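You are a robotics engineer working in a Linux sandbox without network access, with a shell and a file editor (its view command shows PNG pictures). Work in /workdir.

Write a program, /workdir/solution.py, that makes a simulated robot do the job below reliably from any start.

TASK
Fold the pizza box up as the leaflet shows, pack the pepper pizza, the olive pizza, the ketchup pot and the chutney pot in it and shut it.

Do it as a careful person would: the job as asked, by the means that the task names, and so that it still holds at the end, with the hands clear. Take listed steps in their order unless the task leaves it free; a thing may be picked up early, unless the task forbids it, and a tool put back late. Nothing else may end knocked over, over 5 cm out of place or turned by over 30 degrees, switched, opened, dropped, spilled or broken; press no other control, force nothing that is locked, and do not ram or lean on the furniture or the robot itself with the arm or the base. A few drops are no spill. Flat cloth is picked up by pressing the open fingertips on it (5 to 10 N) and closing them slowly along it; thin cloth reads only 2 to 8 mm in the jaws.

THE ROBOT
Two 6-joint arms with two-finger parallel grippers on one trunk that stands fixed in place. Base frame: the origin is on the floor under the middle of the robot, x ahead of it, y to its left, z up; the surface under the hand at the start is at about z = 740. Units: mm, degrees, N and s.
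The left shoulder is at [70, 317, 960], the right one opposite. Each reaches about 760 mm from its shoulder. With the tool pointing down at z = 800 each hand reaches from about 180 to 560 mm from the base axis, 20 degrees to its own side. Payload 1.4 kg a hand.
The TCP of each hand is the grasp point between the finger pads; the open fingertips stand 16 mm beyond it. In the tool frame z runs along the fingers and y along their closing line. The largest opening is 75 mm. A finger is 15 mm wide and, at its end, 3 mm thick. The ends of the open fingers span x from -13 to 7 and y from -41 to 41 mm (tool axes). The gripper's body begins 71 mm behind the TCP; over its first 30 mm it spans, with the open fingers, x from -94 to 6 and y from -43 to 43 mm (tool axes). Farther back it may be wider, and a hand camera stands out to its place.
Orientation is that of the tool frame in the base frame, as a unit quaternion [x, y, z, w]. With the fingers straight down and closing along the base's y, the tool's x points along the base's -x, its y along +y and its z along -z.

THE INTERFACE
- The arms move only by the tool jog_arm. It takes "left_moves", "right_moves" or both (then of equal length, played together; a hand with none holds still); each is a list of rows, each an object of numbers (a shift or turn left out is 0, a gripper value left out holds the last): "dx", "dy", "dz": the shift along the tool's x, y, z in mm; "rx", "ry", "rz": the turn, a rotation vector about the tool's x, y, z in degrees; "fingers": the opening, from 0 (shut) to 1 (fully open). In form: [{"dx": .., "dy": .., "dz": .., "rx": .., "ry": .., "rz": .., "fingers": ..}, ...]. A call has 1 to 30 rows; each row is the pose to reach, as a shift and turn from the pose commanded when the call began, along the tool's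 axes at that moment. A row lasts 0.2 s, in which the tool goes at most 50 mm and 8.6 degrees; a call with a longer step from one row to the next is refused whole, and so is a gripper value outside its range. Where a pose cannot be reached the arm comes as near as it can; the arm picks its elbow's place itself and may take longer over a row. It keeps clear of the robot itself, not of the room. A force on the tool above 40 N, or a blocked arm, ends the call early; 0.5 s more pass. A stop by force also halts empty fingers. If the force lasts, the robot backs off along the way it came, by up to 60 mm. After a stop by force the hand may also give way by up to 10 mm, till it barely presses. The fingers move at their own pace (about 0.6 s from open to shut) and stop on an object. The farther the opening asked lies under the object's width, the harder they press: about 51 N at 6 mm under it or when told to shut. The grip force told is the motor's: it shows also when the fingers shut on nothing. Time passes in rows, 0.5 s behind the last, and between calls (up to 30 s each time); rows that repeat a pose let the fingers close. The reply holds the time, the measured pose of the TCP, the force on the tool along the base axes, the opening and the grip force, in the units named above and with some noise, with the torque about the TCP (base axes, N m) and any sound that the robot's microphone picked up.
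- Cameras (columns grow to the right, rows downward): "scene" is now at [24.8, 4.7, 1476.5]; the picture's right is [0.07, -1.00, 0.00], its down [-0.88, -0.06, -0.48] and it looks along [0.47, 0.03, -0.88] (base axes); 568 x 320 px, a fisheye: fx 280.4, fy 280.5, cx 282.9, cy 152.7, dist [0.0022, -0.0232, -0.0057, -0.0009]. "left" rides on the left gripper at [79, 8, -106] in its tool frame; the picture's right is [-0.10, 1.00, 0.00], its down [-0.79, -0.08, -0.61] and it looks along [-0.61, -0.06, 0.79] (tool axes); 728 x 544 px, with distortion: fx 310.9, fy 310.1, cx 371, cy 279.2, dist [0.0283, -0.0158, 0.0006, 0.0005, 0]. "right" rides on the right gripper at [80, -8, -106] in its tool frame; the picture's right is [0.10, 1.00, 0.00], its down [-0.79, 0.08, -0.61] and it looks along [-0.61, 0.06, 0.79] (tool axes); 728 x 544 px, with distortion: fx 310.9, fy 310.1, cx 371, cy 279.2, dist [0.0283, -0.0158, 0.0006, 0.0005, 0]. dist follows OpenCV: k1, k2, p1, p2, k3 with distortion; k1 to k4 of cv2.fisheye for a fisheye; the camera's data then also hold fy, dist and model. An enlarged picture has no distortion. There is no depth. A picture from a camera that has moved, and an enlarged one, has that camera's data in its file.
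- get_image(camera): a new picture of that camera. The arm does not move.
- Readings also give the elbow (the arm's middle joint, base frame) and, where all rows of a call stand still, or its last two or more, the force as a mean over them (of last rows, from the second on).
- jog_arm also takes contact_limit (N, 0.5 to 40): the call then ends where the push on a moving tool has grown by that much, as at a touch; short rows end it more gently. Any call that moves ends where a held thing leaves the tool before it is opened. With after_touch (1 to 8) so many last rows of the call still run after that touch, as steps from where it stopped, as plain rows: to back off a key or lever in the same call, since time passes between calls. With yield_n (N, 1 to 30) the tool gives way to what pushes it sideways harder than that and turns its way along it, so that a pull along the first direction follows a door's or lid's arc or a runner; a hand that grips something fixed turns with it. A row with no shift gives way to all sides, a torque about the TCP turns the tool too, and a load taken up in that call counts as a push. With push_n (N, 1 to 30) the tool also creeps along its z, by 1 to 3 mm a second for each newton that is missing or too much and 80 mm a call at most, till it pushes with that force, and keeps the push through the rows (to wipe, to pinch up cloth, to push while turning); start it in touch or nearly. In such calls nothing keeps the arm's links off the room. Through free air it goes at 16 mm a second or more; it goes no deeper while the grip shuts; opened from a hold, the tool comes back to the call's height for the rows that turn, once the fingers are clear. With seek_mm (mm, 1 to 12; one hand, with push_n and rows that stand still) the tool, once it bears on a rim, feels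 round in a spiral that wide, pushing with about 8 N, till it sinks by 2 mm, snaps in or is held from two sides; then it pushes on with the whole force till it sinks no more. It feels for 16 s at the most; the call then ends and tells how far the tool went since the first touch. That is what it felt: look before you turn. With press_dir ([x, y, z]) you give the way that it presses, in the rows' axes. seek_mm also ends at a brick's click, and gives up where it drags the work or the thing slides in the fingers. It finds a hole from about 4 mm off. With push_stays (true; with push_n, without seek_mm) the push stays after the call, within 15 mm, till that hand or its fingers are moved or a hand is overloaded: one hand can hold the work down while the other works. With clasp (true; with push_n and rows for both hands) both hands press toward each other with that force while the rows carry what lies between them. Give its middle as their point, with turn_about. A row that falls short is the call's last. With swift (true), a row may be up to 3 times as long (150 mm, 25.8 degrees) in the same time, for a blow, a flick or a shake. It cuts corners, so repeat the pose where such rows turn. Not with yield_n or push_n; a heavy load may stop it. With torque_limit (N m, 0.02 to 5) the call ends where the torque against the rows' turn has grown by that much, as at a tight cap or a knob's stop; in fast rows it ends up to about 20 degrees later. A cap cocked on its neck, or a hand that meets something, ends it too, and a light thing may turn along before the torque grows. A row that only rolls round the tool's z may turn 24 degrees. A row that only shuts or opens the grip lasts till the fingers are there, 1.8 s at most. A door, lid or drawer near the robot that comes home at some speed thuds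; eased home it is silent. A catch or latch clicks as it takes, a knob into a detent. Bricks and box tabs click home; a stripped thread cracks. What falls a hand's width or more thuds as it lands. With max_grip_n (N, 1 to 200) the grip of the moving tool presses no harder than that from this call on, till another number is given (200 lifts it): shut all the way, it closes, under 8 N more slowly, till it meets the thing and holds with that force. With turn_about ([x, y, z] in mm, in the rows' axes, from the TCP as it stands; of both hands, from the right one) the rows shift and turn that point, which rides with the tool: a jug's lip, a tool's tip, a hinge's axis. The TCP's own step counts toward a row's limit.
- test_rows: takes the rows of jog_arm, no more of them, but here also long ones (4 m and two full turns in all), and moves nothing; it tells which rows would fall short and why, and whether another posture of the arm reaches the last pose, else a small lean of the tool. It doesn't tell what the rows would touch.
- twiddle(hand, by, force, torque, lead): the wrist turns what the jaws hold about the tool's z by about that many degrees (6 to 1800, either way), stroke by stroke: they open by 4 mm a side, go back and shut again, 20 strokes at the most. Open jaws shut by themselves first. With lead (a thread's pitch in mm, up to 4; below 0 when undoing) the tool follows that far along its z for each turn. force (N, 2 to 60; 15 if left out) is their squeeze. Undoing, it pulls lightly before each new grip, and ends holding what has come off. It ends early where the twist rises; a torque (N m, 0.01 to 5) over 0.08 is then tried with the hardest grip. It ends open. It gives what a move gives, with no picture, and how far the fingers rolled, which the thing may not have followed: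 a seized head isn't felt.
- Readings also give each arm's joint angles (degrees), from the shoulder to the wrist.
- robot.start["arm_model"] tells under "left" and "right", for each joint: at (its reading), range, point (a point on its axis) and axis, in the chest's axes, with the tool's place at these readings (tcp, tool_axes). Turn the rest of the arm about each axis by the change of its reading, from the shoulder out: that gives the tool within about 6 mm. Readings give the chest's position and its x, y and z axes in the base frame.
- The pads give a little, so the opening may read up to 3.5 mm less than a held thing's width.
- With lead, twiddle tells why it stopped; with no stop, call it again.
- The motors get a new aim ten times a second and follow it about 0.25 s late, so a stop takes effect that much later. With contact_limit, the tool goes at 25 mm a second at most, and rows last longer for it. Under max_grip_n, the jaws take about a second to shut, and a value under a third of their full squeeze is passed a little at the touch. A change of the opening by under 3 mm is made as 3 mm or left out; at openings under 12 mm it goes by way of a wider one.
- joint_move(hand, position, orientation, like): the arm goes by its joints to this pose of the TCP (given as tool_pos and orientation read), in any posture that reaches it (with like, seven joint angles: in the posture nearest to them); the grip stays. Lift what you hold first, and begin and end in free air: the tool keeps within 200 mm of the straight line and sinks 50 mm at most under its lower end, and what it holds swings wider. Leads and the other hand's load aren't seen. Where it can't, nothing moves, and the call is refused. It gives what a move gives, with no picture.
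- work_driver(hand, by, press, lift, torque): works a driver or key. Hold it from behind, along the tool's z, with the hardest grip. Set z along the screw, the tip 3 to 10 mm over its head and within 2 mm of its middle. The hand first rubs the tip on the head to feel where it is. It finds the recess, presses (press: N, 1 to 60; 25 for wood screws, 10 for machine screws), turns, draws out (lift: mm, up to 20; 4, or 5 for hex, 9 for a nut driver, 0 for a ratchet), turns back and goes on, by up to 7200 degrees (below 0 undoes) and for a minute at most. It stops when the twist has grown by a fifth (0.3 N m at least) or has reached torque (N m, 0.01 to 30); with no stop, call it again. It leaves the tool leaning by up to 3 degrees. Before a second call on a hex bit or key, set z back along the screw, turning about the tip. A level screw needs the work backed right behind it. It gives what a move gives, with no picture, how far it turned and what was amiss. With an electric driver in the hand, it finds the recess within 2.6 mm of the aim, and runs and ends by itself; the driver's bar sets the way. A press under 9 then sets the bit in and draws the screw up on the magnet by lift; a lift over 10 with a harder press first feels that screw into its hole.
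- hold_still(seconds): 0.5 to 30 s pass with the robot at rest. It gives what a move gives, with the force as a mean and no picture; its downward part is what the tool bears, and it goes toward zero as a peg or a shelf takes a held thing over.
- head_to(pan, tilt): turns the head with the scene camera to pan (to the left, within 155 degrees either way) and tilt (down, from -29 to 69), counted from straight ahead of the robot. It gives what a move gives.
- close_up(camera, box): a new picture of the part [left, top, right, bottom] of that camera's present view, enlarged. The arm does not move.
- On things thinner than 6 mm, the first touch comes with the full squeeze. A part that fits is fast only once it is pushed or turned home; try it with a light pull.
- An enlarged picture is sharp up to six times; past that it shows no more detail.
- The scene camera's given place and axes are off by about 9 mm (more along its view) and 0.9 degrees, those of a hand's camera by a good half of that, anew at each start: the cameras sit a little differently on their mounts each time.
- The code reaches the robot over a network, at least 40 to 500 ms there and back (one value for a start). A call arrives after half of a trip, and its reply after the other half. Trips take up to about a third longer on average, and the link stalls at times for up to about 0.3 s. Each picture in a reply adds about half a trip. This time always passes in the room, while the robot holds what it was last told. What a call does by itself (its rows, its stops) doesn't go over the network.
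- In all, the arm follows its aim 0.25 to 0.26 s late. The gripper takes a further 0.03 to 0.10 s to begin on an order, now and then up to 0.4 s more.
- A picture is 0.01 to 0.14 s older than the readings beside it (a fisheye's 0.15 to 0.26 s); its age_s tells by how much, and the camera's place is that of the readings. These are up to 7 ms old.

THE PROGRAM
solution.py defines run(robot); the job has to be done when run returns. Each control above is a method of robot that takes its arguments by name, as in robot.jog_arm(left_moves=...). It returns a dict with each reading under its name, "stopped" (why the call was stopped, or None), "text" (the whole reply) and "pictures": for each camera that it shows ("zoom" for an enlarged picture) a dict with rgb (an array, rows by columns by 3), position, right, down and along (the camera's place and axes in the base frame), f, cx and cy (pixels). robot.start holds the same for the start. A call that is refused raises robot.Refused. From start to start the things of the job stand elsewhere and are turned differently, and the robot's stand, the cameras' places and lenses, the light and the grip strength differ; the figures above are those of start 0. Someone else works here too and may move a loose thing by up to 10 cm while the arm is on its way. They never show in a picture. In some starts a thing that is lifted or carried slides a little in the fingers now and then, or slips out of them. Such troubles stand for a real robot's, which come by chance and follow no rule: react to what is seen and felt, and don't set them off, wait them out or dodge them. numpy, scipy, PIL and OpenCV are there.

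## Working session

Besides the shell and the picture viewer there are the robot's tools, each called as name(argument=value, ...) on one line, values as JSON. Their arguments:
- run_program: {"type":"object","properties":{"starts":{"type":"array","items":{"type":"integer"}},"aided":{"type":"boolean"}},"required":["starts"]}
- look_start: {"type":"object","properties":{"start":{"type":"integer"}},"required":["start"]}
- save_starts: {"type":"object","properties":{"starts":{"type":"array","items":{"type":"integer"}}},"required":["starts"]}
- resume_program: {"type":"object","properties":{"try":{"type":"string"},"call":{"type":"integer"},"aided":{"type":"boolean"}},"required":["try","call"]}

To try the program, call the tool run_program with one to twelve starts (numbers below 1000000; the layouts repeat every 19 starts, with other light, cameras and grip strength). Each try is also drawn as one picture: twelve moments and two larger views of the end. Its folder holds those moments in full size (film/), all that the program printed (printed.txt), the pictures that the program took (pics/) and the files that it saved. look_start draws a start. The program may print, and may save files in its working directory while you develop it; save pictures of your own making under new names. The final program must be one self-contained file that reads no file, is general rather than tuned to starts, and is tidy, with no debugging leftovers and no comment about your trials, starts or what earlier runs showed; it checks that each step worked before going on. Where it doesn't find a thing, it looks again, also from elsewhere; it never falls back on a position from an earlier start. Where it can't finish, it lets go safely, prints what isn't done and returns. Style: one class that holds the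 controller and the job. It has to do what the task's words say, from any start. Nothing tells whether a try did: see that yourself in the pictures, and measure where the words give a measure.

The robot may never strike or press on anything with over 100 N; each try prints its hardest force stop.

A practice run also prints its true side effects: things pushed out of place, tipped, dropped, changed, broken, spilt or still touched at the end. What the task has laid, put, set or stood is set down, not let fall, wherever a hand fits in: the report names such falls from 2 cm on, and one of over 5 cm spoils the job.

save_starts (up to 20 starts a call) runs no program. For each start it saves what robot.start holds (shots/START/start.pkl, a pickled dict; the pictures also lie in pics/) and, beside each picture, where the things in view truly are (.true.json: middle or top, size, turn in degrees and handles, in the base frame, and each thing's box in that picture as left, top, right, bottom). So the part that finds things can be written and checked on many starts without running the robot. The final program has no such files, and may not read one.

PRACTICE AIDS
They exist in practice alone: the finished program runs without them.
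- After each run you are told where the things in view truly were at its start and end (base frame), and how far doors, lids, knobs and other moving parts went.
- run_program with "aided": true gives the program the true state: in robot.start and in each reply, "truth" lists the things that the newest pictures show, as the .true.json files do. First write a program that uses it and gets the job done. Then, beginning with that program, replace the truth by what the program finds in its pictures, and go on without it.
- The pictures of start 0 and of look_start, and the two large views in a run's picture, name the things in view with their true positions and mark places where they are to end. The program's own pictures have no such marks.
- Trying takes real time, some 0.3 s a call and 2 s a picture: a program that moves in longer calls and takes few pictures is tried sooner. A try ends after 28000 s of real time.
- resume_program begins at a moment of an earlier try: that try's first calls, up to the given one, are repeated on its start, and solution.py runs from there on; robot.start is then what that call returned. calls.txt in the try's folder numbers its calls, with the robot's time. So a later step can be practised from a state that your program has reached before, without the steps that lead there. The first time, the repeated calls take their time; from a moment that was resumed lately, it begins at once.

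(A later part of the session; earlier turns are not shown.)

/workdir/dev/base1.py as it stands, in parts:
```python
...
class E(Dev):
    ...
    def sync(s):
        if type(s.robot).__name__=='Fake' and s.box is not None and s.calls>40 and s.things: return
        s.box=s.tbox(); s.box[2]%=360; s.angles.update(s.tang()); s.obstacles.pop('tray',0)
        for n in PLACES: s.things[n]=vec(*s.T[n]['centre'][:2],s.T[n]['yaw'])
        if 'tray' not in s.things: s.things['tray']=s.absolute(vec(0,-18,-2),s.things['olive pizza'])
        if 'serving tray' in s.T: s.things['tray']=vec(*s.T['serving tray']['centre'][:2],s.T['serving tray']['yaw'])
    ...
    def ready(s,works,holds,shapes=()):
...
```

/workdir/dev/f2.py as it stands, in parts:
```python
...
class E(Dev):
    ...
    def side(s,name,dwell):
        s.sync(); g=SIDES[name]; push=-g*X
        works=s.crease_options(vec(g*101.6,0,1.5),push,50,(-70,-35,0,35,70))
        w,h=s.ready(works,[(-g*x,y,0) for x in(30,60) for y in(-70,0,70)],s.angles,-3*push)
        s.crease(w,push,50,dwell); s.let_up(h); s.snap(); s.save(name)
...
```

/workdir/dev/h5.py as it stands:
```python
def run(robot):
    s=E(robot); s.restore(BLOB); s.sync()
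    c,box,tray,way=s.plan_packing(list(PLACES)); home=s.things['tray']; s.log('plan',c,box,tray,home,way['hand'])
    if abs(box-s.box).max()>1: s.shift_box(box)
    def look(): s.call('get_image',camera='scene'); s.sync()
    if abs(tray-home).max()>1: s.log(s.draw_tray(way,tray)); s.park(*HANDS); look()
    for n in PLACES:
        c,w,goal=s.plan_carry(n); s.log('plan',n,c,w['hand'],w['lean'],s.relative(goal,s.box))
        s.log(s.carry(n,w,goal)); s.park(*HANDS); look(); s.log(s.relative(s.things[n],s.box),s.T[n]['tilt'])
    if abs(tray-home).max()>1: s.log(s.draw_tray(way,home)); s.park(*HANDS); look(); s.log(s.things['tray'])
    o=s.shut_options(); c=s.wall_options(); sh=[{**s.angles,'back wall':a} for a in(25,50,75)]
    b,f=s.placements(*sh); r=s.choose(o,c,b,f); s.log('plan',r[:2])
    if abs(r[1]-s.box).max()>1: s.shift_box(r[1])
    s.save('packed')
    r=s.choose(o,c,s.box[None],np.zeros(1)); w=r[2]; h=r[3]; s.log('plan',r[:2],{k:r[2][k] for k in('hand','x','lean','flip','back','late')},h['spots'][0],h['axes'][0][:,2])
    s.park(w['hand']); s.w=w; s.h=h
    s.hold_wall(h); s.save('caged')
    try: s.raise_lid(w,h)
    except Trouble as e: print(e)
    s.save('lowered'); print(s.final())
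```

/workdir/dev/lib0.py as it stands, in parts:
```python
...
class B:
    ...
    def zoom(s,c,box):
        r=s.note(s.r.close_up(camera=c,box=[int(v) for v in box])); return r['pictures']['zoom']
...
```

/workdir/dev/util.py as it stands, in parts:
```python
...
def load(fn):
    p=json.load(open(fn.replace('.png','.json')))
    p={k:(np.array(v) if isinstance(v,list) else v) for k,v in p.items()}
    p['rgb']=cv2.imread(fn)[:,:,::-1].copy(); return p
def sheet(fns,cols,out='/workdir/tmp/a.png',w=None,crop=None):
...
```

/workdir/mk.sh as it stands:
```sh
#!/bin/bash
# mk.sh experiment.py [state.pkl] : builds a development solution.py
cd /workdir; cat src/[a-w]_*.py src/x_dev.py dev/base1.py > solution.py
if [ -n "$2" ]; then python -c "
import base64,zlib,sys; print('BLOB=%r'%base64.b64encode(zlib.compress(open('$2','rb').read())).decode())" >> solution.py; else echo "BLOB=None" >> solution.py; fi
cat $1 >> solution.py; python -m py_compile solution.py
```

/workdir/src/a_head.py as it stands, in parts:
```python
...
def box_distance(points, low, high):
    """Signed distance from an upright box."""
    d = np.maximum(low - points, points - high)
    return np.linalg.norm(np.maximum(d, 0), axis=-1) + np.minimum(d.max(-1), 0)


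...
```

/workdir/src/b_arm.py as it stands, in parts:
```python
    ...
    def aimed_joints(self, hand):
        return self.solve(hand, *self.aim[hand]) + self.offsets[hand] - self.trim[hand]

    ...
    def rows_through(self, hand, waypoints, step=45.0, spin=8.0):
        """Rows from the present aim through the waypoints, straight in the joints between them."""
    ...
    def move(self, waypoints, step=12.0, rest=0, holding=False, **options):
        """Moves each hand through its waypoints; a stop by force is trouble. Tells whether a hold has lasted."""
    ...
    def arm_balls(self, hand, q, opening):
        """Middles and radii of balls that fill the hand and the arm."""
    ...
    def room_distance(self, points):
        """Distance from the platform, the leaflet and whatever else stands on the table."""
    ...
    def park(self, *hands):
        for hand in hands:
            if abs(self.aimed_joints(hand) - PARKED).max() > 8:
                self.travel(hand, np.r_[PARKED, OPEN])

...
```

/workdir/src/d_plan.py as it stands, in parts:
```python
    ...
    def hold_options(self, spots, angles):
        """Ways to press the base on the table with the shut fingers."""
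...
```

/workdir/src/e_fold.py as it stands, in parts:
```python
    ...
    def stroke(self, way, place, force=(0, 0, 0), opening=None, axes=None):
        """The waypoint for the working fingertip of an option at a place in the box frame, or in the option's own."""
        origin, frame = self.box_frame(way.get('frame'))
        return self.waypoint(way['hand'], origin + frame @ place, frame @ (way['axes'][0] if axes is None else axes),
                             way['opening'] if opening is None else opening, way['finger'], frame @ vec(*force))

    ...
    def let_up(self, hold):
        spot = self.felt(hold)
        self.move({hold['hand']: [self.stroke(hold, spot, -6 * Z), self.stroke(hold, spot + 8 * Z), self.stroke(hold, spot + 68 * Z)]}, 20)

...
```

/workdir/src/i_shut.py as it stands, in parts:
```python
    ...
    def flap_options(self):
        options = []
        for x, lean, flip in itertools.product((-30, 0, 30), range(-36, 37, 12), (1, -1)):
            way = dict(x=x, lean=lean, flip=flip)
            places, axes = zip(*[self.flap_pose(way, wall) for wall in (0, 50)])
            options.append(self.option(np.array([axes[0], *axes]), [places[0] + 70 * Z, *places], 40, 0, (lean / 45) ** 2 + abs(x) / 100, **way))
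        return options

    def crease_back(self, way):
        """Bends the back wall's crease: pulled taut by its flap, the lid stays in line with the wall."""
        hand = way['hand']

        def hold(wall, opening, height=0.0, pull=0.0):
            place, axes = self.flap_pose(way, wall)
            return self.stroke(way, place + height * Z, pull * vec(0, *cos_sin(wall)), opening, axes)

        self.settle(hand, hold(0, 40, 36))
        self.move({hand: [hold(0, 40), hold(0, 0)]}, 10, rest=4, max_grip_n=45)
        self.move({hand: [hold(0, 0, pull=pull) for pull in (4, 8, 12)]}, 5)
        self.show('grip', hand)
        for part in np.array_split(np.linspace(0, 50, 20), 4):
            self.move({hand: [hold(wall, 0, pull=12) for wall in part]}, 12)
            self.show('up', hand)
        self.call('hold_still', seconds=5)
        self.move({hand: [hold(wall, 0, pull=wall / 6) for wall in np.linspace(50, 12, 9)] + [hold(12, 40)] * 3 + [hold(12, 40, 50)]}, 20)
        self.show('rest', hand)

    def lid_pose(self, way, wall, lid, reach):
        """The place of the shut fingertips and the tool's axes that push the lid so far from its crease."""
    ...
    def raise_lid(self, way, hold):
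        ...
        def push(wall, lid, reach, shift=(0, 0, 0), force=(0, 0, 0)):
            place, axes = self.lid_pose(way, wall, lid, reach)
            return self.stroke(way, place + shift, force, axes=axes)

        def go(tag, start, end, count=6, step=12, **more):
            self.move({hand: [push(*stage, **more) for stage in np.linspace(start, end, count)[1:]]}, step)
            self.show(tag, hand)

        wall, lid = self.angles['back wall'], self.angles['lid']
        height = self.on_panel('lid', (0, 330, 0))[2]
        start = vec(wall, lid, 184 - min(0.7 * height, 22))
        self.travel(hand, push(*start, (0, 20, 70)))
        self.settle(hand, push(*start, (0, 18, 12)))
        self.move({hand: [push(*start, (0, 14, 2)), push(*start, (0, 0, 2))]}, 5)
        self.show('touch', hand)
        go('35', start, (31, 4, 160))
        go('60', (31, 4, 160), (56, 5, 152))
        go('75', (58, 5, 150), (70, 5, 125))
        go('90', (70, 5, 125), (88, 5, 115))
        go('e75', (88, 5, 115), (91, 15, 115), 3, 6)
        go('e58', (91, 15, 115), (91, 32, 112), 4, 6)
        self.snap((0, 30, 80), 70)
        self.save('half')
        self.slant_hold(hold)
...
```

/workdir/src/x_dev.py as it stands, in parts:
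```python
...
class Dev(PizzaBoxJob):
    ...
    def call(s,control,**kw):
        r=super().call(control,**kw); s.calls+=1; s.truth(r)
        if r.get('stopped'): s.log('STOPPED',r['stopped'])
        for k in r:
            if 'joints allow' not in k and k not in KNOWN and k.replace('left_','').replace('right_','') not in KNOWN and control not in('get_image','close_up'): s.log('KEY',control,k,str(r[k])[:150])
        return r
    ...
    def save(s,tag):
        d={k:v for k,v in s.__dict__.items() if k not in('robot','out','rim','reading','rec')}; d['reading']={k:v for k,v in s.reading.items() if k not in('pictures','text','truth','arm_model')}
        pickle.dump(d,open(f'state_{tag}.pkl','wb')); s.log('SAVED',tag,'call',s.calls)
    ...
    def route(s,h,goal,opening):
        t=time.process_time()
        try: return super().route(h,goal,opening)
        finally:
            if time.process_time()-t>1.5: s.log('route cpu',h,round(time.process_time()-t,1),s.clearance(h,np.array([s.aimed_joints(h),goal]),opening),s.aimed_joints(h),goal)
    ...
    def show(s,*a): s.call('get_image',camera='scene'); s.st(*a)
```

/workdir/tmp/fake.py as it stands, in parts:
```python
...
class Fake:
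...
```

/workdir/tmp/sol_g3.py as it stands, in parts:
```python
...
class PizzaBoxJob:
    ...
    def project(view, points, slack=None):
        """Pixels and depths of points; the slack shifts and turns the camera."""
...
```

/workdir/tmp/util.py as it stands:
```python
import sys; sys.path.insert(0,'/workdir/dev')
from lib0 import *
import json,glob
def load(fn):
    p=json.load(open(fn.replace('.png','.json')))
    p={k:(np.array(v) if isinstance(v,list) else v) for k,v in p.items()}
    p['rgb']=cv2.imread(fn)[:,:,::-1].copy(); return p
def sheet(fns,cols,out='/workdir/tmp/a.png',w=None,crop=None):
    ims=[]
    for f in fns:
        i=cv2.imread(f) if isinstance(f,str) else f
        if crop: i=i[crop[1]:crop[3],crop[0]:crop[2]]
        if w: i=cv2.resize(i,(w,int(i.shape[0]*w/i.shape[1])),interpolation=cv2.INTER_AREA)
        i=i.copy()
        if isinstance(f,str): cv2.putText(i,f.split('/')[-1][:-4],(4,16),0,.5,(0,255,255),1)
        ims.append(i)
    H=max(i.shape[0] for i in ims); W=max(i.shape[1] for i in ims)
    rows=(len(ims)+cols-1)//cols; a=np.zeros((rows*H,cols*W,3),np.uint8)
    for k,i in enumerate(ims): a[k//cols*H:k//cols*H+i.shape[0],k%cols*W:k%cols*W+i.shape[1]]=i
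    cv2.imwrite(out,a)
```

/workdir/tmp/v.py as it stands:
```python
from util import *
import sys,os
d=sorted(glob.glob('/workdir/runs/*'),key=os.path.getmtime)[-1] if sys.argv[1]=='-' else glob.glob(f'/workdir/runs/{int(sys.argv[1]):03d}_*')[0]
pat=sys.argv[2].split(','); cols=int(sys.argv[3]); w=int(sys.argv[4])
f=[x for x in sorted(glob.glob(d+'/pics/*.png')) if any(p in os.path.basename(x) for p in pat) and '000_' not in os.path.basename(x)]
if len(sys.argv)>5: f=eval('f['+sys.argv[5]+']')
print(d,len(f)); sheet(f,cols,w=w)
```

resume_program(try="047_start8", call=767, aided=true)

```text
start 8: the program crashed; ended at 1541 s after 78 calls; force stops 0; side effects: box goods was pushed out of place; picture: runs/048_start8/film.png
truly, at the start (base frame, mm): pizza box middle [340.0, -9.0, 741.0], turned 137.0 degrees; pepper pizza middle [720.0, -13.0, 755.0], turned 178.0 degrees; pizza box inside top [338.0, -10.0, 743.0], turned 137.0 degrees; olive pizza middle [719.0, 73.0, 755.0], turned -178.0 degrees; ketchup pot middle [757.0, 181.0, 760.0], turned -180.0 degrees; chutney pot middle [681.0, 181.0, 760.0], turned -180.0 degrees; pizza box back wall middle [256.0, -98.0, 741.0], turned to -0.0 degrees (shut 90.0, open 0.0); pizza box left back ear middle [349.0, -184.0, 741.0], turned to 0.0 degrees (shut 90.0, open 0.0); pizza box left side middle [432.0, -96.0, 741.0], turned to 0.0 degrees (shut 90.0, open 0.0); pizza box lid middle [177.0, -183.0, 741.0], turned to 0.0 degrees (shut 90.0, open 0.0); pizza box left lid wing middle [259.0, -265.0, 741.0], turned to 0.0 degrees (shut 90.0, open 0.0); pizza box right front ear middle [331.0, 167.0, 741.0], turned to -0.0 degrees (shut 90.0, open 0.0); pizza box right back ear middle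 [164.0, -11.0, 741.0], turned to 0.0 degrees (shut 90.0, open 0.0); pizza box right side middle [247.0, 77.0, 741.0], turned to 0.0 degrees (shut 90.0, open 0.0); pizza box right lid wing middle [89.0, -106.0, 741.0], turned to 0.0 degrees (shut 90.0, open 0.0); box leaflet middle [530.0, -304.0, 873.0], turned -144.0 degrees
truly, at the end (base frame, mm): pizza box middle [432.0, 9.0, 741.0], turned 149.0 degrees; pepper pizza middle [436.0, -40.0, 754.0], turned 149.0 degrees; pizza box inside top [431.0, 8.0, 743.0], turned 149.0 degrees; olive pizza middle [474.0, 25.0, 754.0], turned 148.0 degrees; ketchup pot middle [672.0, 314.0, 760.0], turned -180.0 degrees; chutney pot middle [596.0, 315.0, 760.0], turned -180.0 degrees; pizza box lid flap middle [268.0, -269.0, 818.0], turned to 75.5 degrees (shut 90.0, open 0.0)
truly, parts that move: pizza box back wall turns from 90 (shut) to 0 (open) degrees: -0 at the start, -0.6 to 44 on the way, 15 at the end; pizza box left back ear turns from 90 (shut) to 0 (open) degrees: 0 at the start, 0 to 87.6 on the way, 86.6 at the end; pizza box left side turns from 90 (shut) to 0 (open) degrees: 0 at the start, 0 to 91.4 on the way, 91 at the end; pizza box lid turns from 90 (shut) to 0 (open) degrees: 0 at the start, -1.4 to 8.5 on the way, -1.4 at the end; pizza box left lid wing turns from 90 (shut) to 0 (open) degrees: 0 at the start, 0 to 85.5 on the way, 85.5 at the end; pizza box right front ear turns from 90 (shut) to 0 (open) degrees: -0 at the start, -0 to 89.6 on the way, 89.6 at the end; pizza box right back ear turns from 90 (shut) to 0 (open) degrees: 0 at the start, 0 to 87.1 on the way, 85.4 at the end; pizza box right side turns from 90 (shut) to 0 (open) degrees: 0 at the start, 0 to 91.5 on the way,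 90.7 at the end
Traceback (most recent call last):
  File "solution.py", line 1440, in run
    s.log(s.carry(n,w,goal)); s.park(*HANDS); look(); s.log(s.relative(s.things[n],s.box),s.T[n]['tilt'])
          ~~~~~~~^^^^^^^^^^
  File "solution.py", line 1184, in carry
    self.travel(hand, hold(start, way['opening'], 70))
    ~~~~~~~~~~~^^^^^^^^^^^^^^^^^^^^^^^^^^^^^^^^^^^^^^^
  File "solution.py", line 430, in travel
    self.move({hand: [np.r_[q, goal[6]] for q in self.route(hand, goal[:6], goal[6])]}, 45, rest)
    ~~~~~~~~~^^^^^^^^^^^^^^^^^^^^^^^^^^^^^^^^^^^^^^^^^^^^^^^^^^^^^^^^^^^^^^^^^^^^^^^^^^^^^^^^^^^^
  File "solution.py", line 300, in move
    raise Trouble(f'the arm was stopped: {stopped}')
<run_path>.Trouble: the arm was stopped: left hand out of reach, approached as far as the arm can: row 1 (row 1: joint 4 at its end (1 is at the shoulder); short by 13.0 mm and 3.0 degrees)
```

```bash
cd /workdir; tmp/l 048; cd tmp; python v.py 48 zoom 3 520 -3:
```

```text
767 plan 13.174017307485219 [430 6 150] [629 241 -180] [719 91 -180] left
780 slid l [102.1 -55.5 33] F [6.9 -1.1 6] w 2.4 g 25.4 box[432 9 149]
782 slid to [430 6 150] [432 9 149]
793 rim l [-89.6 -323.2 9] F [-0.4 0.5 1.6] w 2.4 g 35.6
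796 True
799 plan pepper pizza 1.5091896975571764 left -30 [-30 42 0]
808 UNSETTLED left [-3.8 -0.3 3.3] q [18.8 68.3 42.3 39.7 98.4 14.7] lack [-0.1 -0.1 0.8 0.1 -0.1 -0.1] trim [0.1 0.1 -0.3 0.2 0.1 -0.3] F [-14 5.2 0.5]
816 grasp l [-116.6 -200.2 12] F [-10.8 -1.9 2.5] w 42.9 g 6.2
820 set l [-33 42.8 13.3] F [4.7 -0.7 9.1] w 42.9 g 5.6
823 True
825 [-28.7 39.9 0] 0
825 plan olive pizza 1.720084933260423 left -30 [-30 -34 0]
832 grasp l [-74.1 -276 9.7] F [2.2 1.7 2.8] w 45.6 g 2.3
836 set l [-33.8 -34.5 11.6] F [2.2 0.5 4.8] w 45.6 g 3.1
839 True
841 [-27.8 -35.3 -1] 0
841 plan ketchup pot inf left -30 [60 42 0]
843 KEY jog_arm left hand out of reach, approached as far as the arm can row 4 (row 4: joint 4 at its end (1 is at the shoulder); short by 23.0 mm and 5.0 degrees)
844 KEY jog_arm left hand out of reach, approached as far as the arm can row 1 (row 1: joint 4 at its end (1 is at the shoulder); short by 20.0 mm and 4.0 degrees)
845 KEY jog_arm left hand out of reach, approached as far as the arm can row 1 (row 1: joint 4 at its end (1 is at the shoulder); short by 13.0 mm and 3.0 degrees)

/workdir/runs/048_start8 0Traceback (most recent call last):
  File "/workdir/tmp/v.py", line 7, in <module>
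    print(d,len(f)); sheet(f,cols,w=w)
                     ~~~~~^^^^^^^^^^^^
  File "/workdir/tmp/util.py", line 17, in sheet
    H=max(i.shape[0] for i in ims); W=max(i.shape[1] for i in ims)
ValueError: max() iterable argument is empty
```

View /workdir/tmp/a.png

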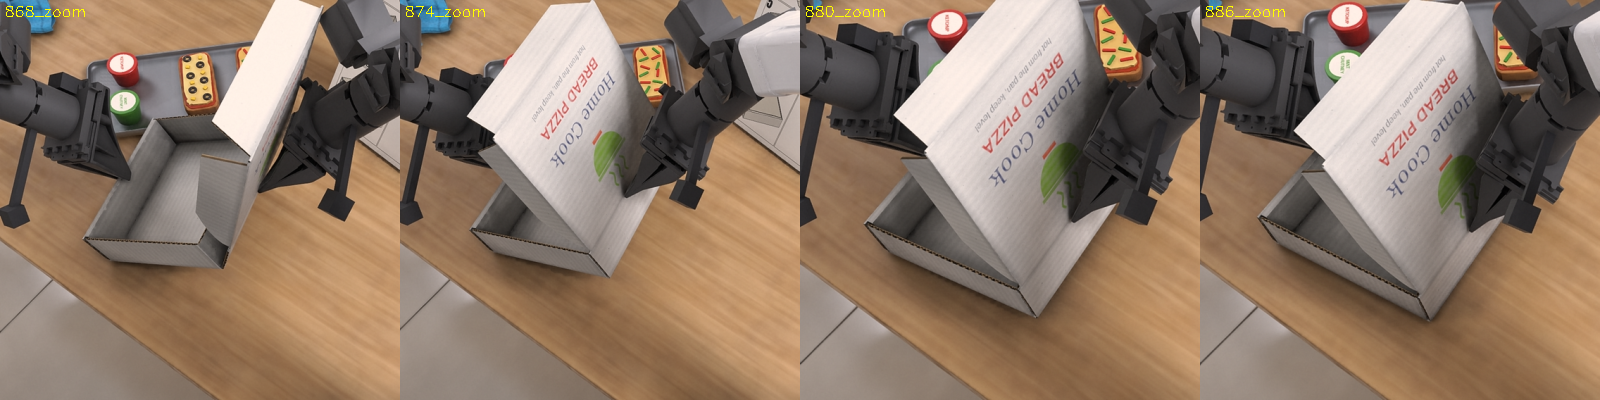

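```bash
cd /workdir; python - <<'E'
s=open('src/i_shut.py').read()
s=s.replace("for wall in (0, 50)])","for wall in (0, 38)])")
s=s.replace("np.array_split(np.linspace(0, 50, 20), 4)","np.array_split(np.linspace(0, 38, 15), 3)")
s=s.replace("""        self.call('hold_still', seconds=5)
        self.move({hand: [hold(wall, 0, pull=wall / 6) for wall in np.linspace(50, 12, 9)] + [hold(12, 40)] * 3 + [hold(12, 40, 50)]}, 20)""",
"""        self.move({hand: [hold(wall, 0, pull=wall / 6) for wall in np.linspace(38, 4, 9)] + [hold(4, 40)] * 3 + [hold(4, 40, 50)]}, 20)""")
s=s.replace("""        self.move({hand: [push(*start, (0, 14, 2)), push(*start, (0, 0, 2))]}, 5)""","""        self.move({hand: [push(*start, (0, 14, 1)), push(*start, (0, -1, 1))]}, 5)""")
s=s.replace("""        go('35', start, (31, 4, 160))""","""        go('20', start, (wall + 12, 2, 164), step=8)
        go('35', (wall + 12, 2, 164), (31, 4, 160))""")
open('src/i_shut.py','w').write(s)
s=open('dev/h5.py').read()
s=s.replace("    c,box,tray","""    w,h=s.ready(s.flap_options(),s.hold_options([(x,y,(70-y)/60) for x in(-30,0,30) for y in(30,65)],s.angles),[{**s.angles,'back wall':a} for a in(20,38)])
    s.crease_back(w); s.let_up(h); s.park(w['hand']); s.show('parked',w['hand']); s.sync(); s.save('creased')
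    c,box,tray""",1)
open('dev/h5.py','w').write(s)
E
./mk.sh dev/h5.py runs/037_start8/state_right_wing.pkl; cd tmp; python fake.py 8 | cut -c1-150
```

```text
[725 1321s] plan 0.25 right {'flip': 1, 'lean': 0, 'x': 0} x [1. 0. 0.] z [ 0.  -0.1 -1. ] hold (array([-30.,  65.,   3.]), array([ 0.,  0., -1.])) cp
[754 1367s] plan 7.5080763327767395 [370. -15. 121.] [ 569.  181. -180.] [ 719.   91. -180.] left
[773 1404s] plan pepper pizza 0.7848085442053353 left -20 [-30.  42.   0.]
[786 1435s] plan olive pizza 0.782362498212294 left -20 [-30. -34.   0.]
[799 1464s] plan ketchup pot 0.6940804244065985 left -20 [60. 42.  0.]
[813 1496s] plan chutney pot 0.058390025378934896 left 0 [ 60. -34.  30.]
[837 1548s] plan (np.float64(2.8239304640474976), array([490., 135., 151.]))
[845 1564s] plan (np.float64(0.35555555555555557), array([490., 135., 151.])) {'hand': 'right', 'x': 0, 'lean': 12, 'flip': 1, 'back': 44, 'late': 40}
[889 1607s] SAVED lowered call 889
LBE=86 LS=91 LW=86 RFE=90 RBE=85 RS=92 RW=92 FW=90 WT=81 LFE=90 IW=98 F=82 box[460.  75. 151.]
```

resume_program(try="037_start8", call=725, aided=true)

```text
start 8: the program ran to its end; ended at 1679 s after 205 calls; force stops 1, the hardest at 42 N; side effects: box front is still touched; box lid is still touched; picture: runs/049_start8/film.png
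truly, at the start (base frame, mm): pizza box middle [340.0, -9.0, 741.0], turned 137.0 degrees; pepper pizza middle [720.0, -13.0, 755.0], turned 178.0 degrees; pizza box inside top [338.0, -10.0, 743.0], turned 137.0 degrees; olive pizza middle [719.0, 73.0, 755.0], turned -178.0 degrees; ketchup pot middle [757.0, 181.0, 760.0], turned -180.0 degrees; chutney pot middle [681.0, 181.0, 760.0], turned -180.0 degrees; pizza box back wall middle [256.0, -98.0, 741.0], turned to -0.0 degrees (shut 90.0, open 0.0); pizza box left back ear middle [349.0, -184.0, 741.0], turned to 0.0 degrees (shut 90.0, open 0.0); pizza box left side middle [432.0, -96.0, 741.0], turned to 0.0 degrees (shut 90.0, open 0.0); pizza box lid middle [177.0, -183.0, 741.0], turned to 0.0 degrees (shut 90.0, open 0.0); pizza box left lid wing middle [259.0, -265.0, 741.0], turned to 0.0 degrees (shut 90.0, open 0.0); pizza box right front ear middle [331.0, 167.0, 741.0], turned to -0.0 degrees (shut 90.0, open 0.0); pizza box right back ear middle [164.0, -11.0, 741.0], turned to 0.0 degrees (shut 90.0, open 0.0); pizza box right side middle [247.0, 77.0, 741.0], turned to 0.0 degrees (shut 90.0, open 0.0); pizza box right lid wing middle [89.0, -106.0, 741.0], turned to 0.0 degrees (shut 90.0, open 0.0); box leaflet middle [530.0, -304.0, 873.0], turned -144.0 degrees
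truly, at the end (base frame, mm): pizza box middle [500.0, 152.0, 741.0], turned 138.0 degrees; chutney pot middle [483.0, 216.0, 759.0], turned 105.0 degrees; pizza box wall top middle [562.0, 221.0, 792.0], turned to 83.3 degrees (shut 90.0, open 0.0); pizza box inner wall middle [560.0, 219.0, 768.0], turned to 95.9 degrees (shut 90.0, open 0.0); pizza box front wall middle [564.0, 224.0, 767.0], turned to 90.3 degrees (shut 90.0, open 0.0); pizza box lid middle [461.0, 109.0, 864.0], turned to 53.0 degrees (shut 90.0, open 0.0); pizza box lid flap middle [509.0, 162.0, 928.0], turned to 82.1 degrees (shut 90.0, open 0.0); pizza box right front ear middle [508.0, 270.0, 767.0], turned to 89.8 degrees (shut 90.0, open 0.0); pizza box left lid wing middle [549.0, 54.0, 855.0], turned to 74.9 degrees (shut 90.0, open 0.0); pizza box right lid wing middle [401.0, 187.0, 855.0], turned to 91.7 degrees (shut 90.0, open 0.0); pizza box back wall middle [430.0, 75.0, 766.0], turned to 72.6 degrees (shut 90.0, open 0.0); pizza box right side middle [424.0, 221.0, 767.0], turned to 89.0 degrees (shut 90.0, open 0.0); pizza box right back ear middle [382.0, 132.0, 767.0], turned to 88.2 degrees (shut 90.0, open 0.0); serving tray middle [718.0, 83.0, 747.0], turned 178.0 degrees; blue t-shirt middle [928.0, 414.0, 772.0], its own corners (two of the hem, then the upper outer ends) [[869.0, 467.0, 741.0], [926.0, 422.0, 741.0], [893.0, 310.0, 741.0], [944.0, 507.0, 741.0]], the middle of its top edge [971.0, 339.0, 745.0], 20% lying open; box leaflet middle [536.0, -309.0, 873.0], turned -143.0 degrees
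truly, parts that move: pizza box back wall turns from 90 (shut) to 0 (open) degrees: -0 at the start, -0 to 72.6 on the way, 72.6 at the end; pizza box left back ear turns from 90 (shut) to 0 (open) degrees: 0 at the start, 0 to 88.5 on the way, 88.2 at the end; pizza box left side turns from 90 (shut) to 0 (open) degrees: 0 at the start, 0 to 91.4 on the way, 88.8 at the end; pizza box lid turns from 90 (shut) to 0 (open) degrees: 0 at the start, -2.3 to 57.5 on the way, 53 at the end; pizza box left lid wing turns from 90 (shut) to 0 (open) degrees: 0 at the start, 0 to 85.5 on the way, 74.9 at the end; pizza box right front ear turns from 90 (shut) to 0 (open) degrees: -0 at the start, -0 to 90.1 on the way, 89.8 at the end; pizza box right back ear turns from 90 (shut) to 0 (open) degrees: 0 at the start, 0 to 88.2 on the way, 88.2 at the end; pizza box right side turns from 90 (shut) to 0 (open) degrees: 0 at the start, 0 to 91.5 on the way, 89 at the end
the arm was stopped: stopped in row 4 (right hand): the force on the tool passed its limit at 42 N (the readings are from after the stop); the commanded pose is now the measured one
BW=73 LBE=88 LS=89 L=53 LW=75 RFE=90 RBE=85 RS=89 RW=92 FW=90 WT=83 LFE=90 IW=96 F=82 box[500. 152. 138.]
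```

```bash
cd /workdir; tmp/l 049 | grep -v -E "plan|True|grasp|set l"; cd tmp; python v.py 49 zoom 3 520 -3:
```

```text
733 hold l [-29.7 63.8 -3.8] F [-2 1.1 23.8] w 0.0 g 44.4 box[460 75 151]
739 grip r [-0.4 333.6 12.2] F [-3.3 -7.9 1.2] w 2.2 g 56.3
741 up r [-1.5 329.4 55.2] F [-2.1 -7.6 -3.8] w 2.2 g 55.9 BW=7 L=4 F=75 box[459 74 151]
743 up r [-2.5 311.8 108.7] F [3.1 -2.9 -3.9] w 2.2 g 56.3 BW=17 L=9 F=67 box[459 73 151]
745 up r [-3.2 281.8 156.5] F [3.2 0.3 -6.9] w 2.2 g 56.4 BW=31 F=61 box[458 73 151]
747 rest r [-6.2 324.5 77.7] F [0.5 -0.7 -3.3] w 40.2 g 0.1 BW=7 L=-1 F=78
751 parked r [8.3 684.4 265] F [2.9 -3.3 -2.8] w 74.5 g 0.0
751 SAVED creased call 751
767 UNSETTLED left [3.8 -16.2 4.7] q [49.2 28.1 116.6 35.1 95.7 -96.6] lack [0.1 0.1 -0.4 0.9 -5.6 -3.1] trim [0.7 0.7 0.5 3 -3 -3] F [10.6 2.2 12.6]
767 slid l [105.2 -17.8 36.6] F [-3.6 -10.2 12.6] w 10.3 g 28.3 RW=109 box[417 25 142] tilt4
769 slid to [368 -17 121] [394 33 150]
775 rim l [-139.9 -319.7 5.3] F [-6.7 -3.2 0.2] w 2.4 g 36.2 BW=5 RW=92 F=82 box[394 33 150]
797 [-28.3 39.7 -1] 0
812 [-27.5 -35.5 0] 0
832 [53.9 30.3 -88] 0
851 [55.4 -35.2 -33] 0
862 rim l [-46.4 -327.5 8.9] F [3.4 1 2] w 2.4 g 35.6
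868 [718 83 178]
878 slid l [103.5 -54.9 30.8] F [5.4 4.5 -1] w 2.4 g 25.5 box[490 114 145] tilt1
880 slid to [489 119 145] [490 114 145]
880 SAVED packed call 880
887 wall held l [-1.3 -94.7 27.4] F [3.6 1.3 2.8] w 8.9 g 41.7 WT=82 box[489 113 145]
887 SAVED caged call 887
891 KEY jog_arm the right forearm leant on something, up to 5 N 
895 touch r [1.7 325.9 4.9] F [0.6 1.3 3.1] w 0.0 g 4.6
897 20 r [3.4 312.6 54.3] F [-1 3.1 -4] w 0.0 g 4.5 L=2 FW=90 box[491 117 144]
899 35 r [5.1 284.7 107.9] F [0.4 3.3 -2.7] w 0.0 g 4.6 L=10 box[492 119 144]
901 60 r [3.2 202.5 176.8] F [5.7 4.5 0.4] w 0.0 g 4.6 L=32
903 75 r [5 154.1 171.1] F [4.6 7.1 1] w 0.0 g 4.2 L=47
905 90 r [4.7 100.1 168.4] F [4.8 8.1 0] w 0.0 g 5.1 L=54
907 e75 r [2.7 69.1 167.1] F [5.6 10.6 1.3] w 0.0 g 4.1
909 e58 r [3.9 43.7 159.2] F [2.8 15.7 8] w 0.0 g 4.3 L=57 box[493 121 144]
911 SAVED half call 911
921 slanted l [-2.9 -101.1 39] F [-6.8 -9.9 -1.3] w 21.3 g 2.4 BW=65 LBE=88 LW=84 IW=96 box[494 126 145]
923 e48 r [12.9 32.5 153.9] F [3.7 18.2 10.2] w 0.0 g 5.1 LW=78 box[492 131 142]
925 e38 r [22.9 22.8 152.9] F [3.9 20.8 14] w 0.0 g 4.3 BW=68 LS=89 L=55 box[491 142 137]
927 e25 r [22.4 8.9 148.5] F [0.4 25.4 26.1] w 0.0 g 4.6 BW=69 LW=76 box[497 149 138] tilt1
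930 STOPPED stopped in row 4 (right hand): the force on the tool passed its limit at 42 N (the readings are from after the stop)
930 KEY jog_arm stops so far 1, the hardest at 42 N
930 KEY jog_arm stopped in row 4 (right hand) the force on the tool passed its limit at 42 N (the readings are from after the stop)
930 SAVED lowered call 930

/workdir/runs/049_start8 3
```

View /workdir/tmp/a.png

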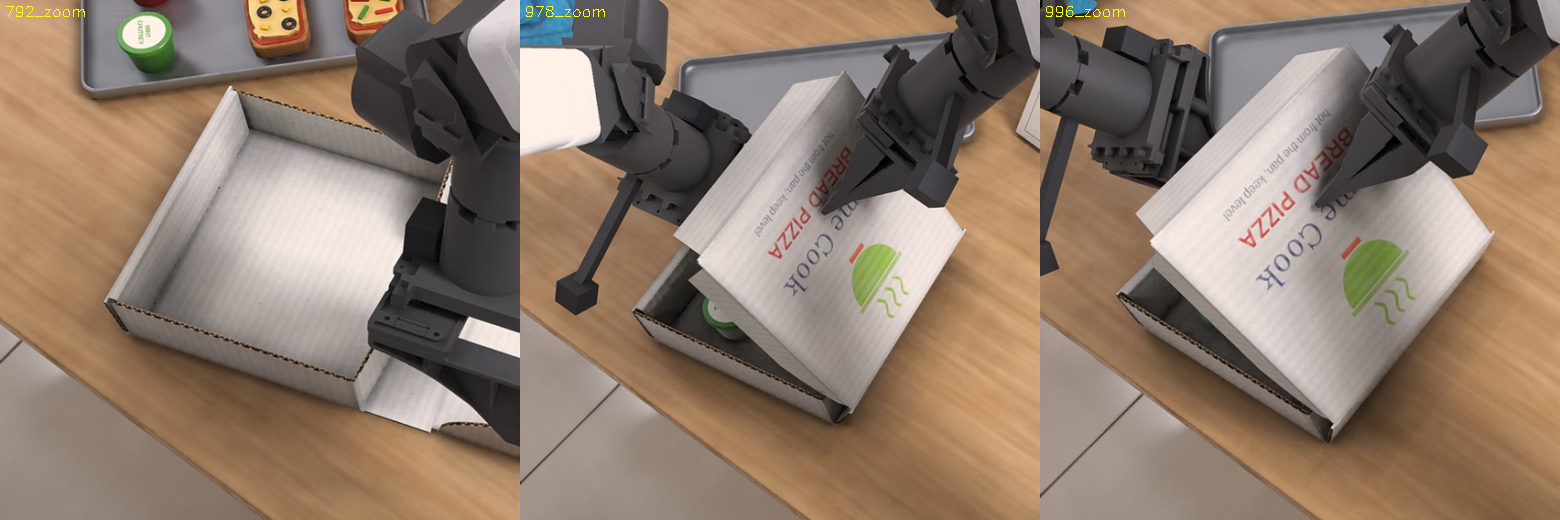

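```bash
cd /workdir
cd tmp; cat > t1.py <<'E'
import fake,pickle,numpy as np
from fake import sol
d=pickle.load(open('/workdir/runs/049_start8/state_caged.pkl','rb'))
f=fake.Fake(8); f.r=dict(d['reading']); f.p=dict(d['aim'])
s=sol.E(f); s.__dict__.update(d); w=s.w
p,a=s.lid_pose(w,5,-1,172); g=s.stroke(w,p+[0,20,70],axes=a)
print(s.aimed_joints('right'),g)
r=s.route('right',g[:6],0); q=np.array(s.rows_through('right',[np.r_[x,0] for x in r]))[:,:6]
m,rad=s.arm_balls('right',q,75); D=s.room_distance(m)-rad
for i in range(0,len(q),2): j=D[i].argmin(); print(i,q[i],j,m[i,j],D[i,j].round(1))
E
python t1.py; ls ../runs/049_start8/film | head -20; sed -n 889,893p ../runs/049_start8/calls.txt
```

```text
[-75.   0.  95.  85.  90.   0.] [ -3.9  23.6 135.3  23.   41.1  20.4   0. ]
0 [-73.5  -1.5  97.4  79.8  85.5  -1.3] 31 [  65. -317. 1048.] 106.0
2 [-70.5  -4.5 102.3  69.4  76.4  -3.8] 31 [  64.4 -312.4 1047.7] 105.7
4 [-67.5  -7.4 107.2  59.   67.3  -6.3] 31 [  63.3 -308.  1047.3] 105.3
6 [-64.5 -10.4 112.   48.5  58.2  -8.8] 31 [  61.8 -303.7 1046.6] 104.6
8 [-55.6 -13.3 114.8  41.8  58.2 -10.9] 1 [ 327.7 -483.  1048.8] 78.4
10 [-46.6 -16.2 117.7  35.1  58.2 -13. ] 10 [ 337.2 -521.3 1038.7] 77.1
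12 [-38.9 -16.9 122.1  31.3  55.7 -10.9] 10 [ 364.4 -472.5 1022.1] 52.1
14 [-32.5 -15.3 128.1  30.6  50.7  -4.4] 15 [ 371.4 -451.7 1033.5] 59.2
16 [-26.2 -13.8 134.2  29.8  45.6   2.1] 15 [ 368.3 -397.9  985.2] 67.5
18 [-19.8 -12.2 140.2  29.1  40.6   8.5] 21 [ 186.2 -291.   980.2] 60.7
20 [-13.5   2.1 138.2  26.6  40.8  13.3] 21 [ 201.9 -274.4  962.6] 50.8
22 [ -7.1  16.4 136.3  24.2  41.   18. ] 21 [ 211.8 -254.   938.6] 38.9
00_1321s.png
01_1356s.png
02_1363s.png
03_1424s.png
04_1535s.png
05_1601s.png
06_1648s.png
07_1654s.png
08_1659s.png
09_1671s.png
10_1675s.png
11_1679s.png
889 1639.2 s jog_arm
890 1640.5 s jog_arm
891 1641.3 s jog_arm
892 1642.2 s jog_arm
893 1643.0 s jog_arm
```

View /workdir/runs/049_start8/film.png

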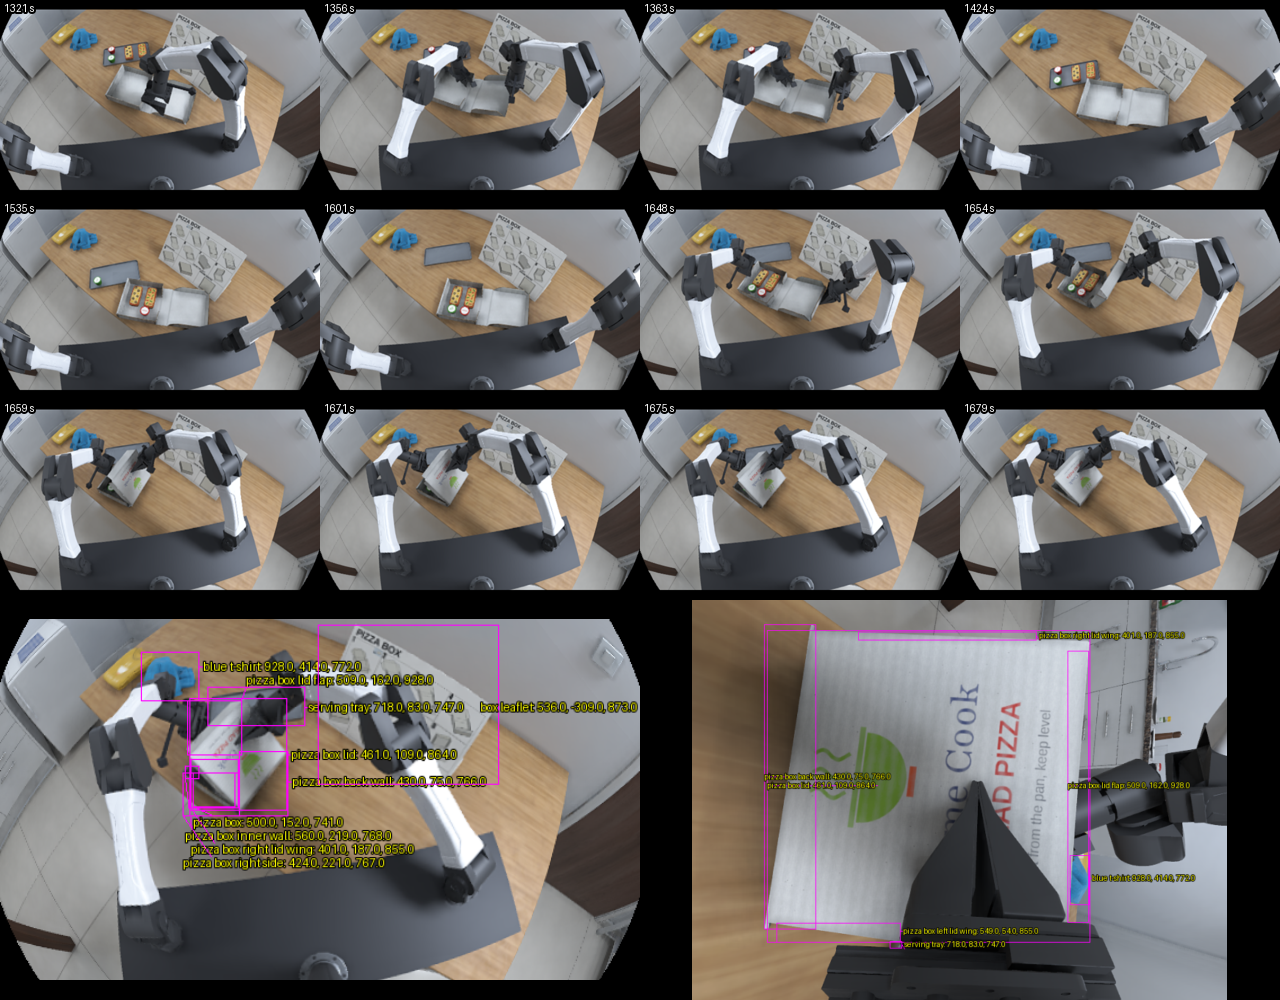

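```bash
cd /workdir/tmp; cat >> t1.py <<'E'
print('low')
g=s.stroke(w,p+[0,18,12],axes=a); m,rad=s.arm_balls('right',g[:6],0)
for j in range(16,32): print(j,m[j],rad[j],(sol.box_distance(m[j],*sol.PLATFORM)-rad[j]).round(),(s.room_distance(m[j])-rad[j]).round())
E
python t1.py | sed -n '/low/,$p'; python - <<'E'
from util import *
import glob
best=[]
for f in glob.glob('/workdir/runs/*/pics/*_left.json')+glob.glob('/workdir/runs/*/pics/*_right.json')+glob.glob('/workdir/runs/*/film/*.json'):
    p=json.load(open(f))
    if 'along' in p:
        d=np.array([160,-100,820])-p['position']; c=d@p['along']/np.linalg.norm(d); best.append((c,p['position'][2],f))
best.sort(reverse=True); print([b for b in best if b[1]<1000][:6])
E
```

```text
low
16 [ 298.2 -242.   794.7] 20.0 127.0 85.0
17 [ 350.1 -258.7  778. ] 20.0 181.0 40.0
18 [ 330.5 -257.6  811.8] 45.0 128.0 44.0
19 [ 329.4 -285.5  836.1] 38.0 130.0 48.0
20 [ 328.1 -316.4  863. ] 42.0 124.0 40.0
21 [ 215.  -241.1  866.4] 26.0 27.0 27.0
22 [ 251.1 -260.3  861.3] 16.0 73.0 73.0
23 [ 284.6 -274.9  853.7] 16.0 107.0 107.0
24 [ 329.  -316.8  900.3] 40.0 127.0 63.0
25 [ 329.9 -316.9  937.2] 42.0 131.0 83.0
26 [ 306.7 -315.4  995.8] 40.0 135.0 131.0
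27 [ 283.6 -314.  1054.5] 40.0 159.0 159.0
28 [ 260.4 -312.5 1113.1] 42.0 195.0 195.0
29 [ 237.3 -311.1 1171.8] 55.0 230.0 230.0
30 [ 184.8 -307.8 1101.2] 45.0 160.0 160.0
31 [ 132.4 -304.5 1030.6] 45.0 89.0 89.0
[(np.float64(0.9034047700296831), 973.5, '/workdir/runs/031_start8/pics/467_left.json'), (np.float64(0.8990201621518307), 930.1, '/workdir/runs/015_start8/pics/025_left.json'), (np.float64(0.8391456437590656), 920.8, '/workdir/runs/015_start8/pics/027_left.json'), (np.float64(0.8181898534520679), 912.8, '/workdir/runs/031_start8/pics/476_left.json'), (np.float64(0.813170316040813), 994.8, '/workdir/runs/014_start8/pics/064_left.json'), (np.float64(0.7897649029775795), 999.6, '/workdir/runs/014_start8/pics/036_right.json')]
```

```bash
cd /workdir/tmp; python - <<'E'
from util import *
ims=[]
for f in ['/workdir/runs/031_start8/pics/467_left.png','/workdir/runs/015_start8/pics/025_left.png']:
    p=load(f); im=cv2.imread(f); R=np.array([p['right'],p['down'],p['along']]); K=np.array([[p['f'],0,p['cx']],[0,p['fy'],p['cy']],[0,0,1.]])
    for z,c in((897,(0,255,0)),(850,(0,255,255)),(800,(0,0,255))):
        P=np.array([[162,y,z] for y in np.arange(-395,396,10.)]); L=(P-p['position'])@R.T; L=L[(L[:,2]>20)&(np.hypot(L[:,0],L[:,1])<1.5*L[:,2])]
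        for u in cv2.projectPoints(L,np.zeros(3),np.zeros(3),K,p['dist'].astype(float))[0][:,0]: cv2.circle(im,tuple(u.astype(int)),1,c,-1)
    ims.append(im)
sheet(ims,2)
E
```

```text
(no output)
```

View /workdir/tmp/a.png

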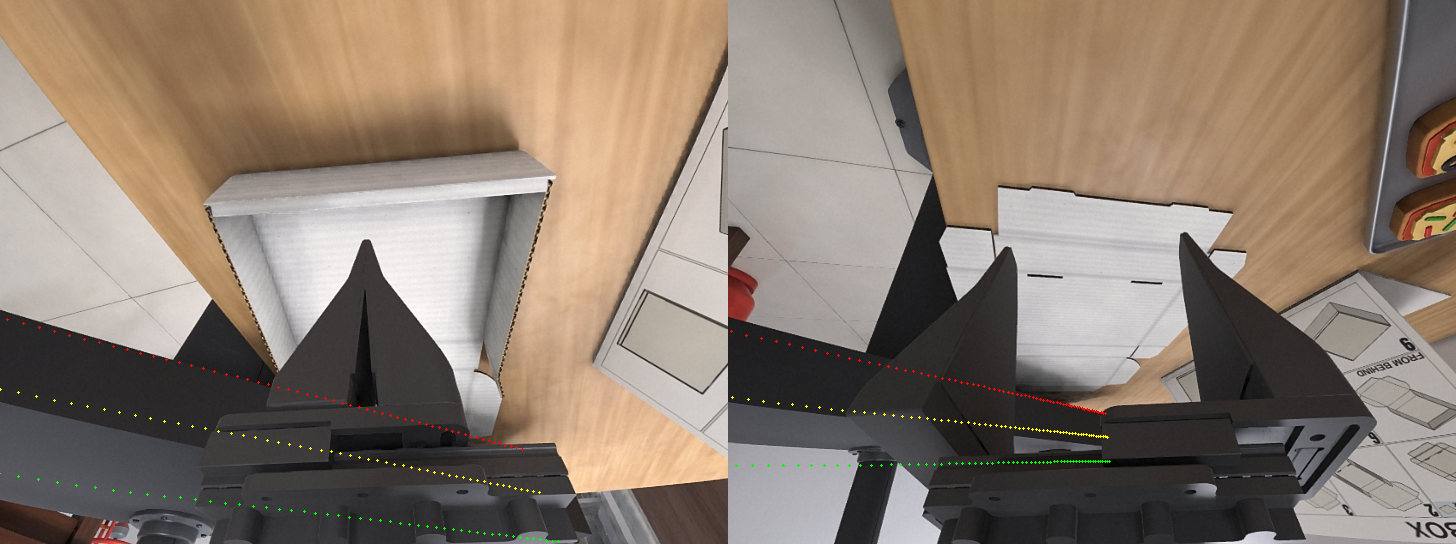

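```bash
cd /workdir; sed -i 's/PLATFORM = .*/PLATFORM = np.array([[-120.0, -395, 797], [167, 395, 885]])/' src/a_head.py; ./mk.sh dev/h5.py runs/037_start8/state_right_wing.pkl; cd tmp; cat > t2.py <<'E'
import fake,pickle,numpy as np,glob,cv2
from fake import sol
from util import load,sheet
f=fake.Fake(8); s=sol.E(f); ims=[]
rec=pickle.load(open('/workdir/runs/049_start8/rec.pkl','rb'))
z=sorted(glob.glob('/workdir/runs/049_start8/pics/*zoom.png'))[-2:]
for r,zf in zip(rec,z):
    n=int(zf.split('/')[-1][:3]); fn=zf.replace(f'{n}_zoom',f'{n-1}_scene'); p=load(fn); k=5
    v=dict(position=p['position'],axes=np.array([p['right'],p['down'],p['along']]).T,f=np.array([p['f'],p['fy']]),c=np.array([p['cx'],p['cy']]),fisheye=p['dist'])
    im=cv2.resize(cv2.imread(fn),None,fx=k,fy=k,interpolation=cv2.INTER_CUBIC)
    for h in sol.HANDS:
        m,rad=s.arm_balls(h,r[3][h],r[4][h]); u,d=s.project(v,m)
        for a,b,c in list(zip(u,np.linalg.norm(m-p['position'],axis=1),rad))[18:]: cv2.circle(im,tuple(((a+.5)*k).astype(int)),int(c/b*280*k),(0,255,0),1)
    ims.append(im[100:900,500:2300])
sheet(ims[:1],1,w=1500)
E
python t2.py
```

```text
(no output)
```

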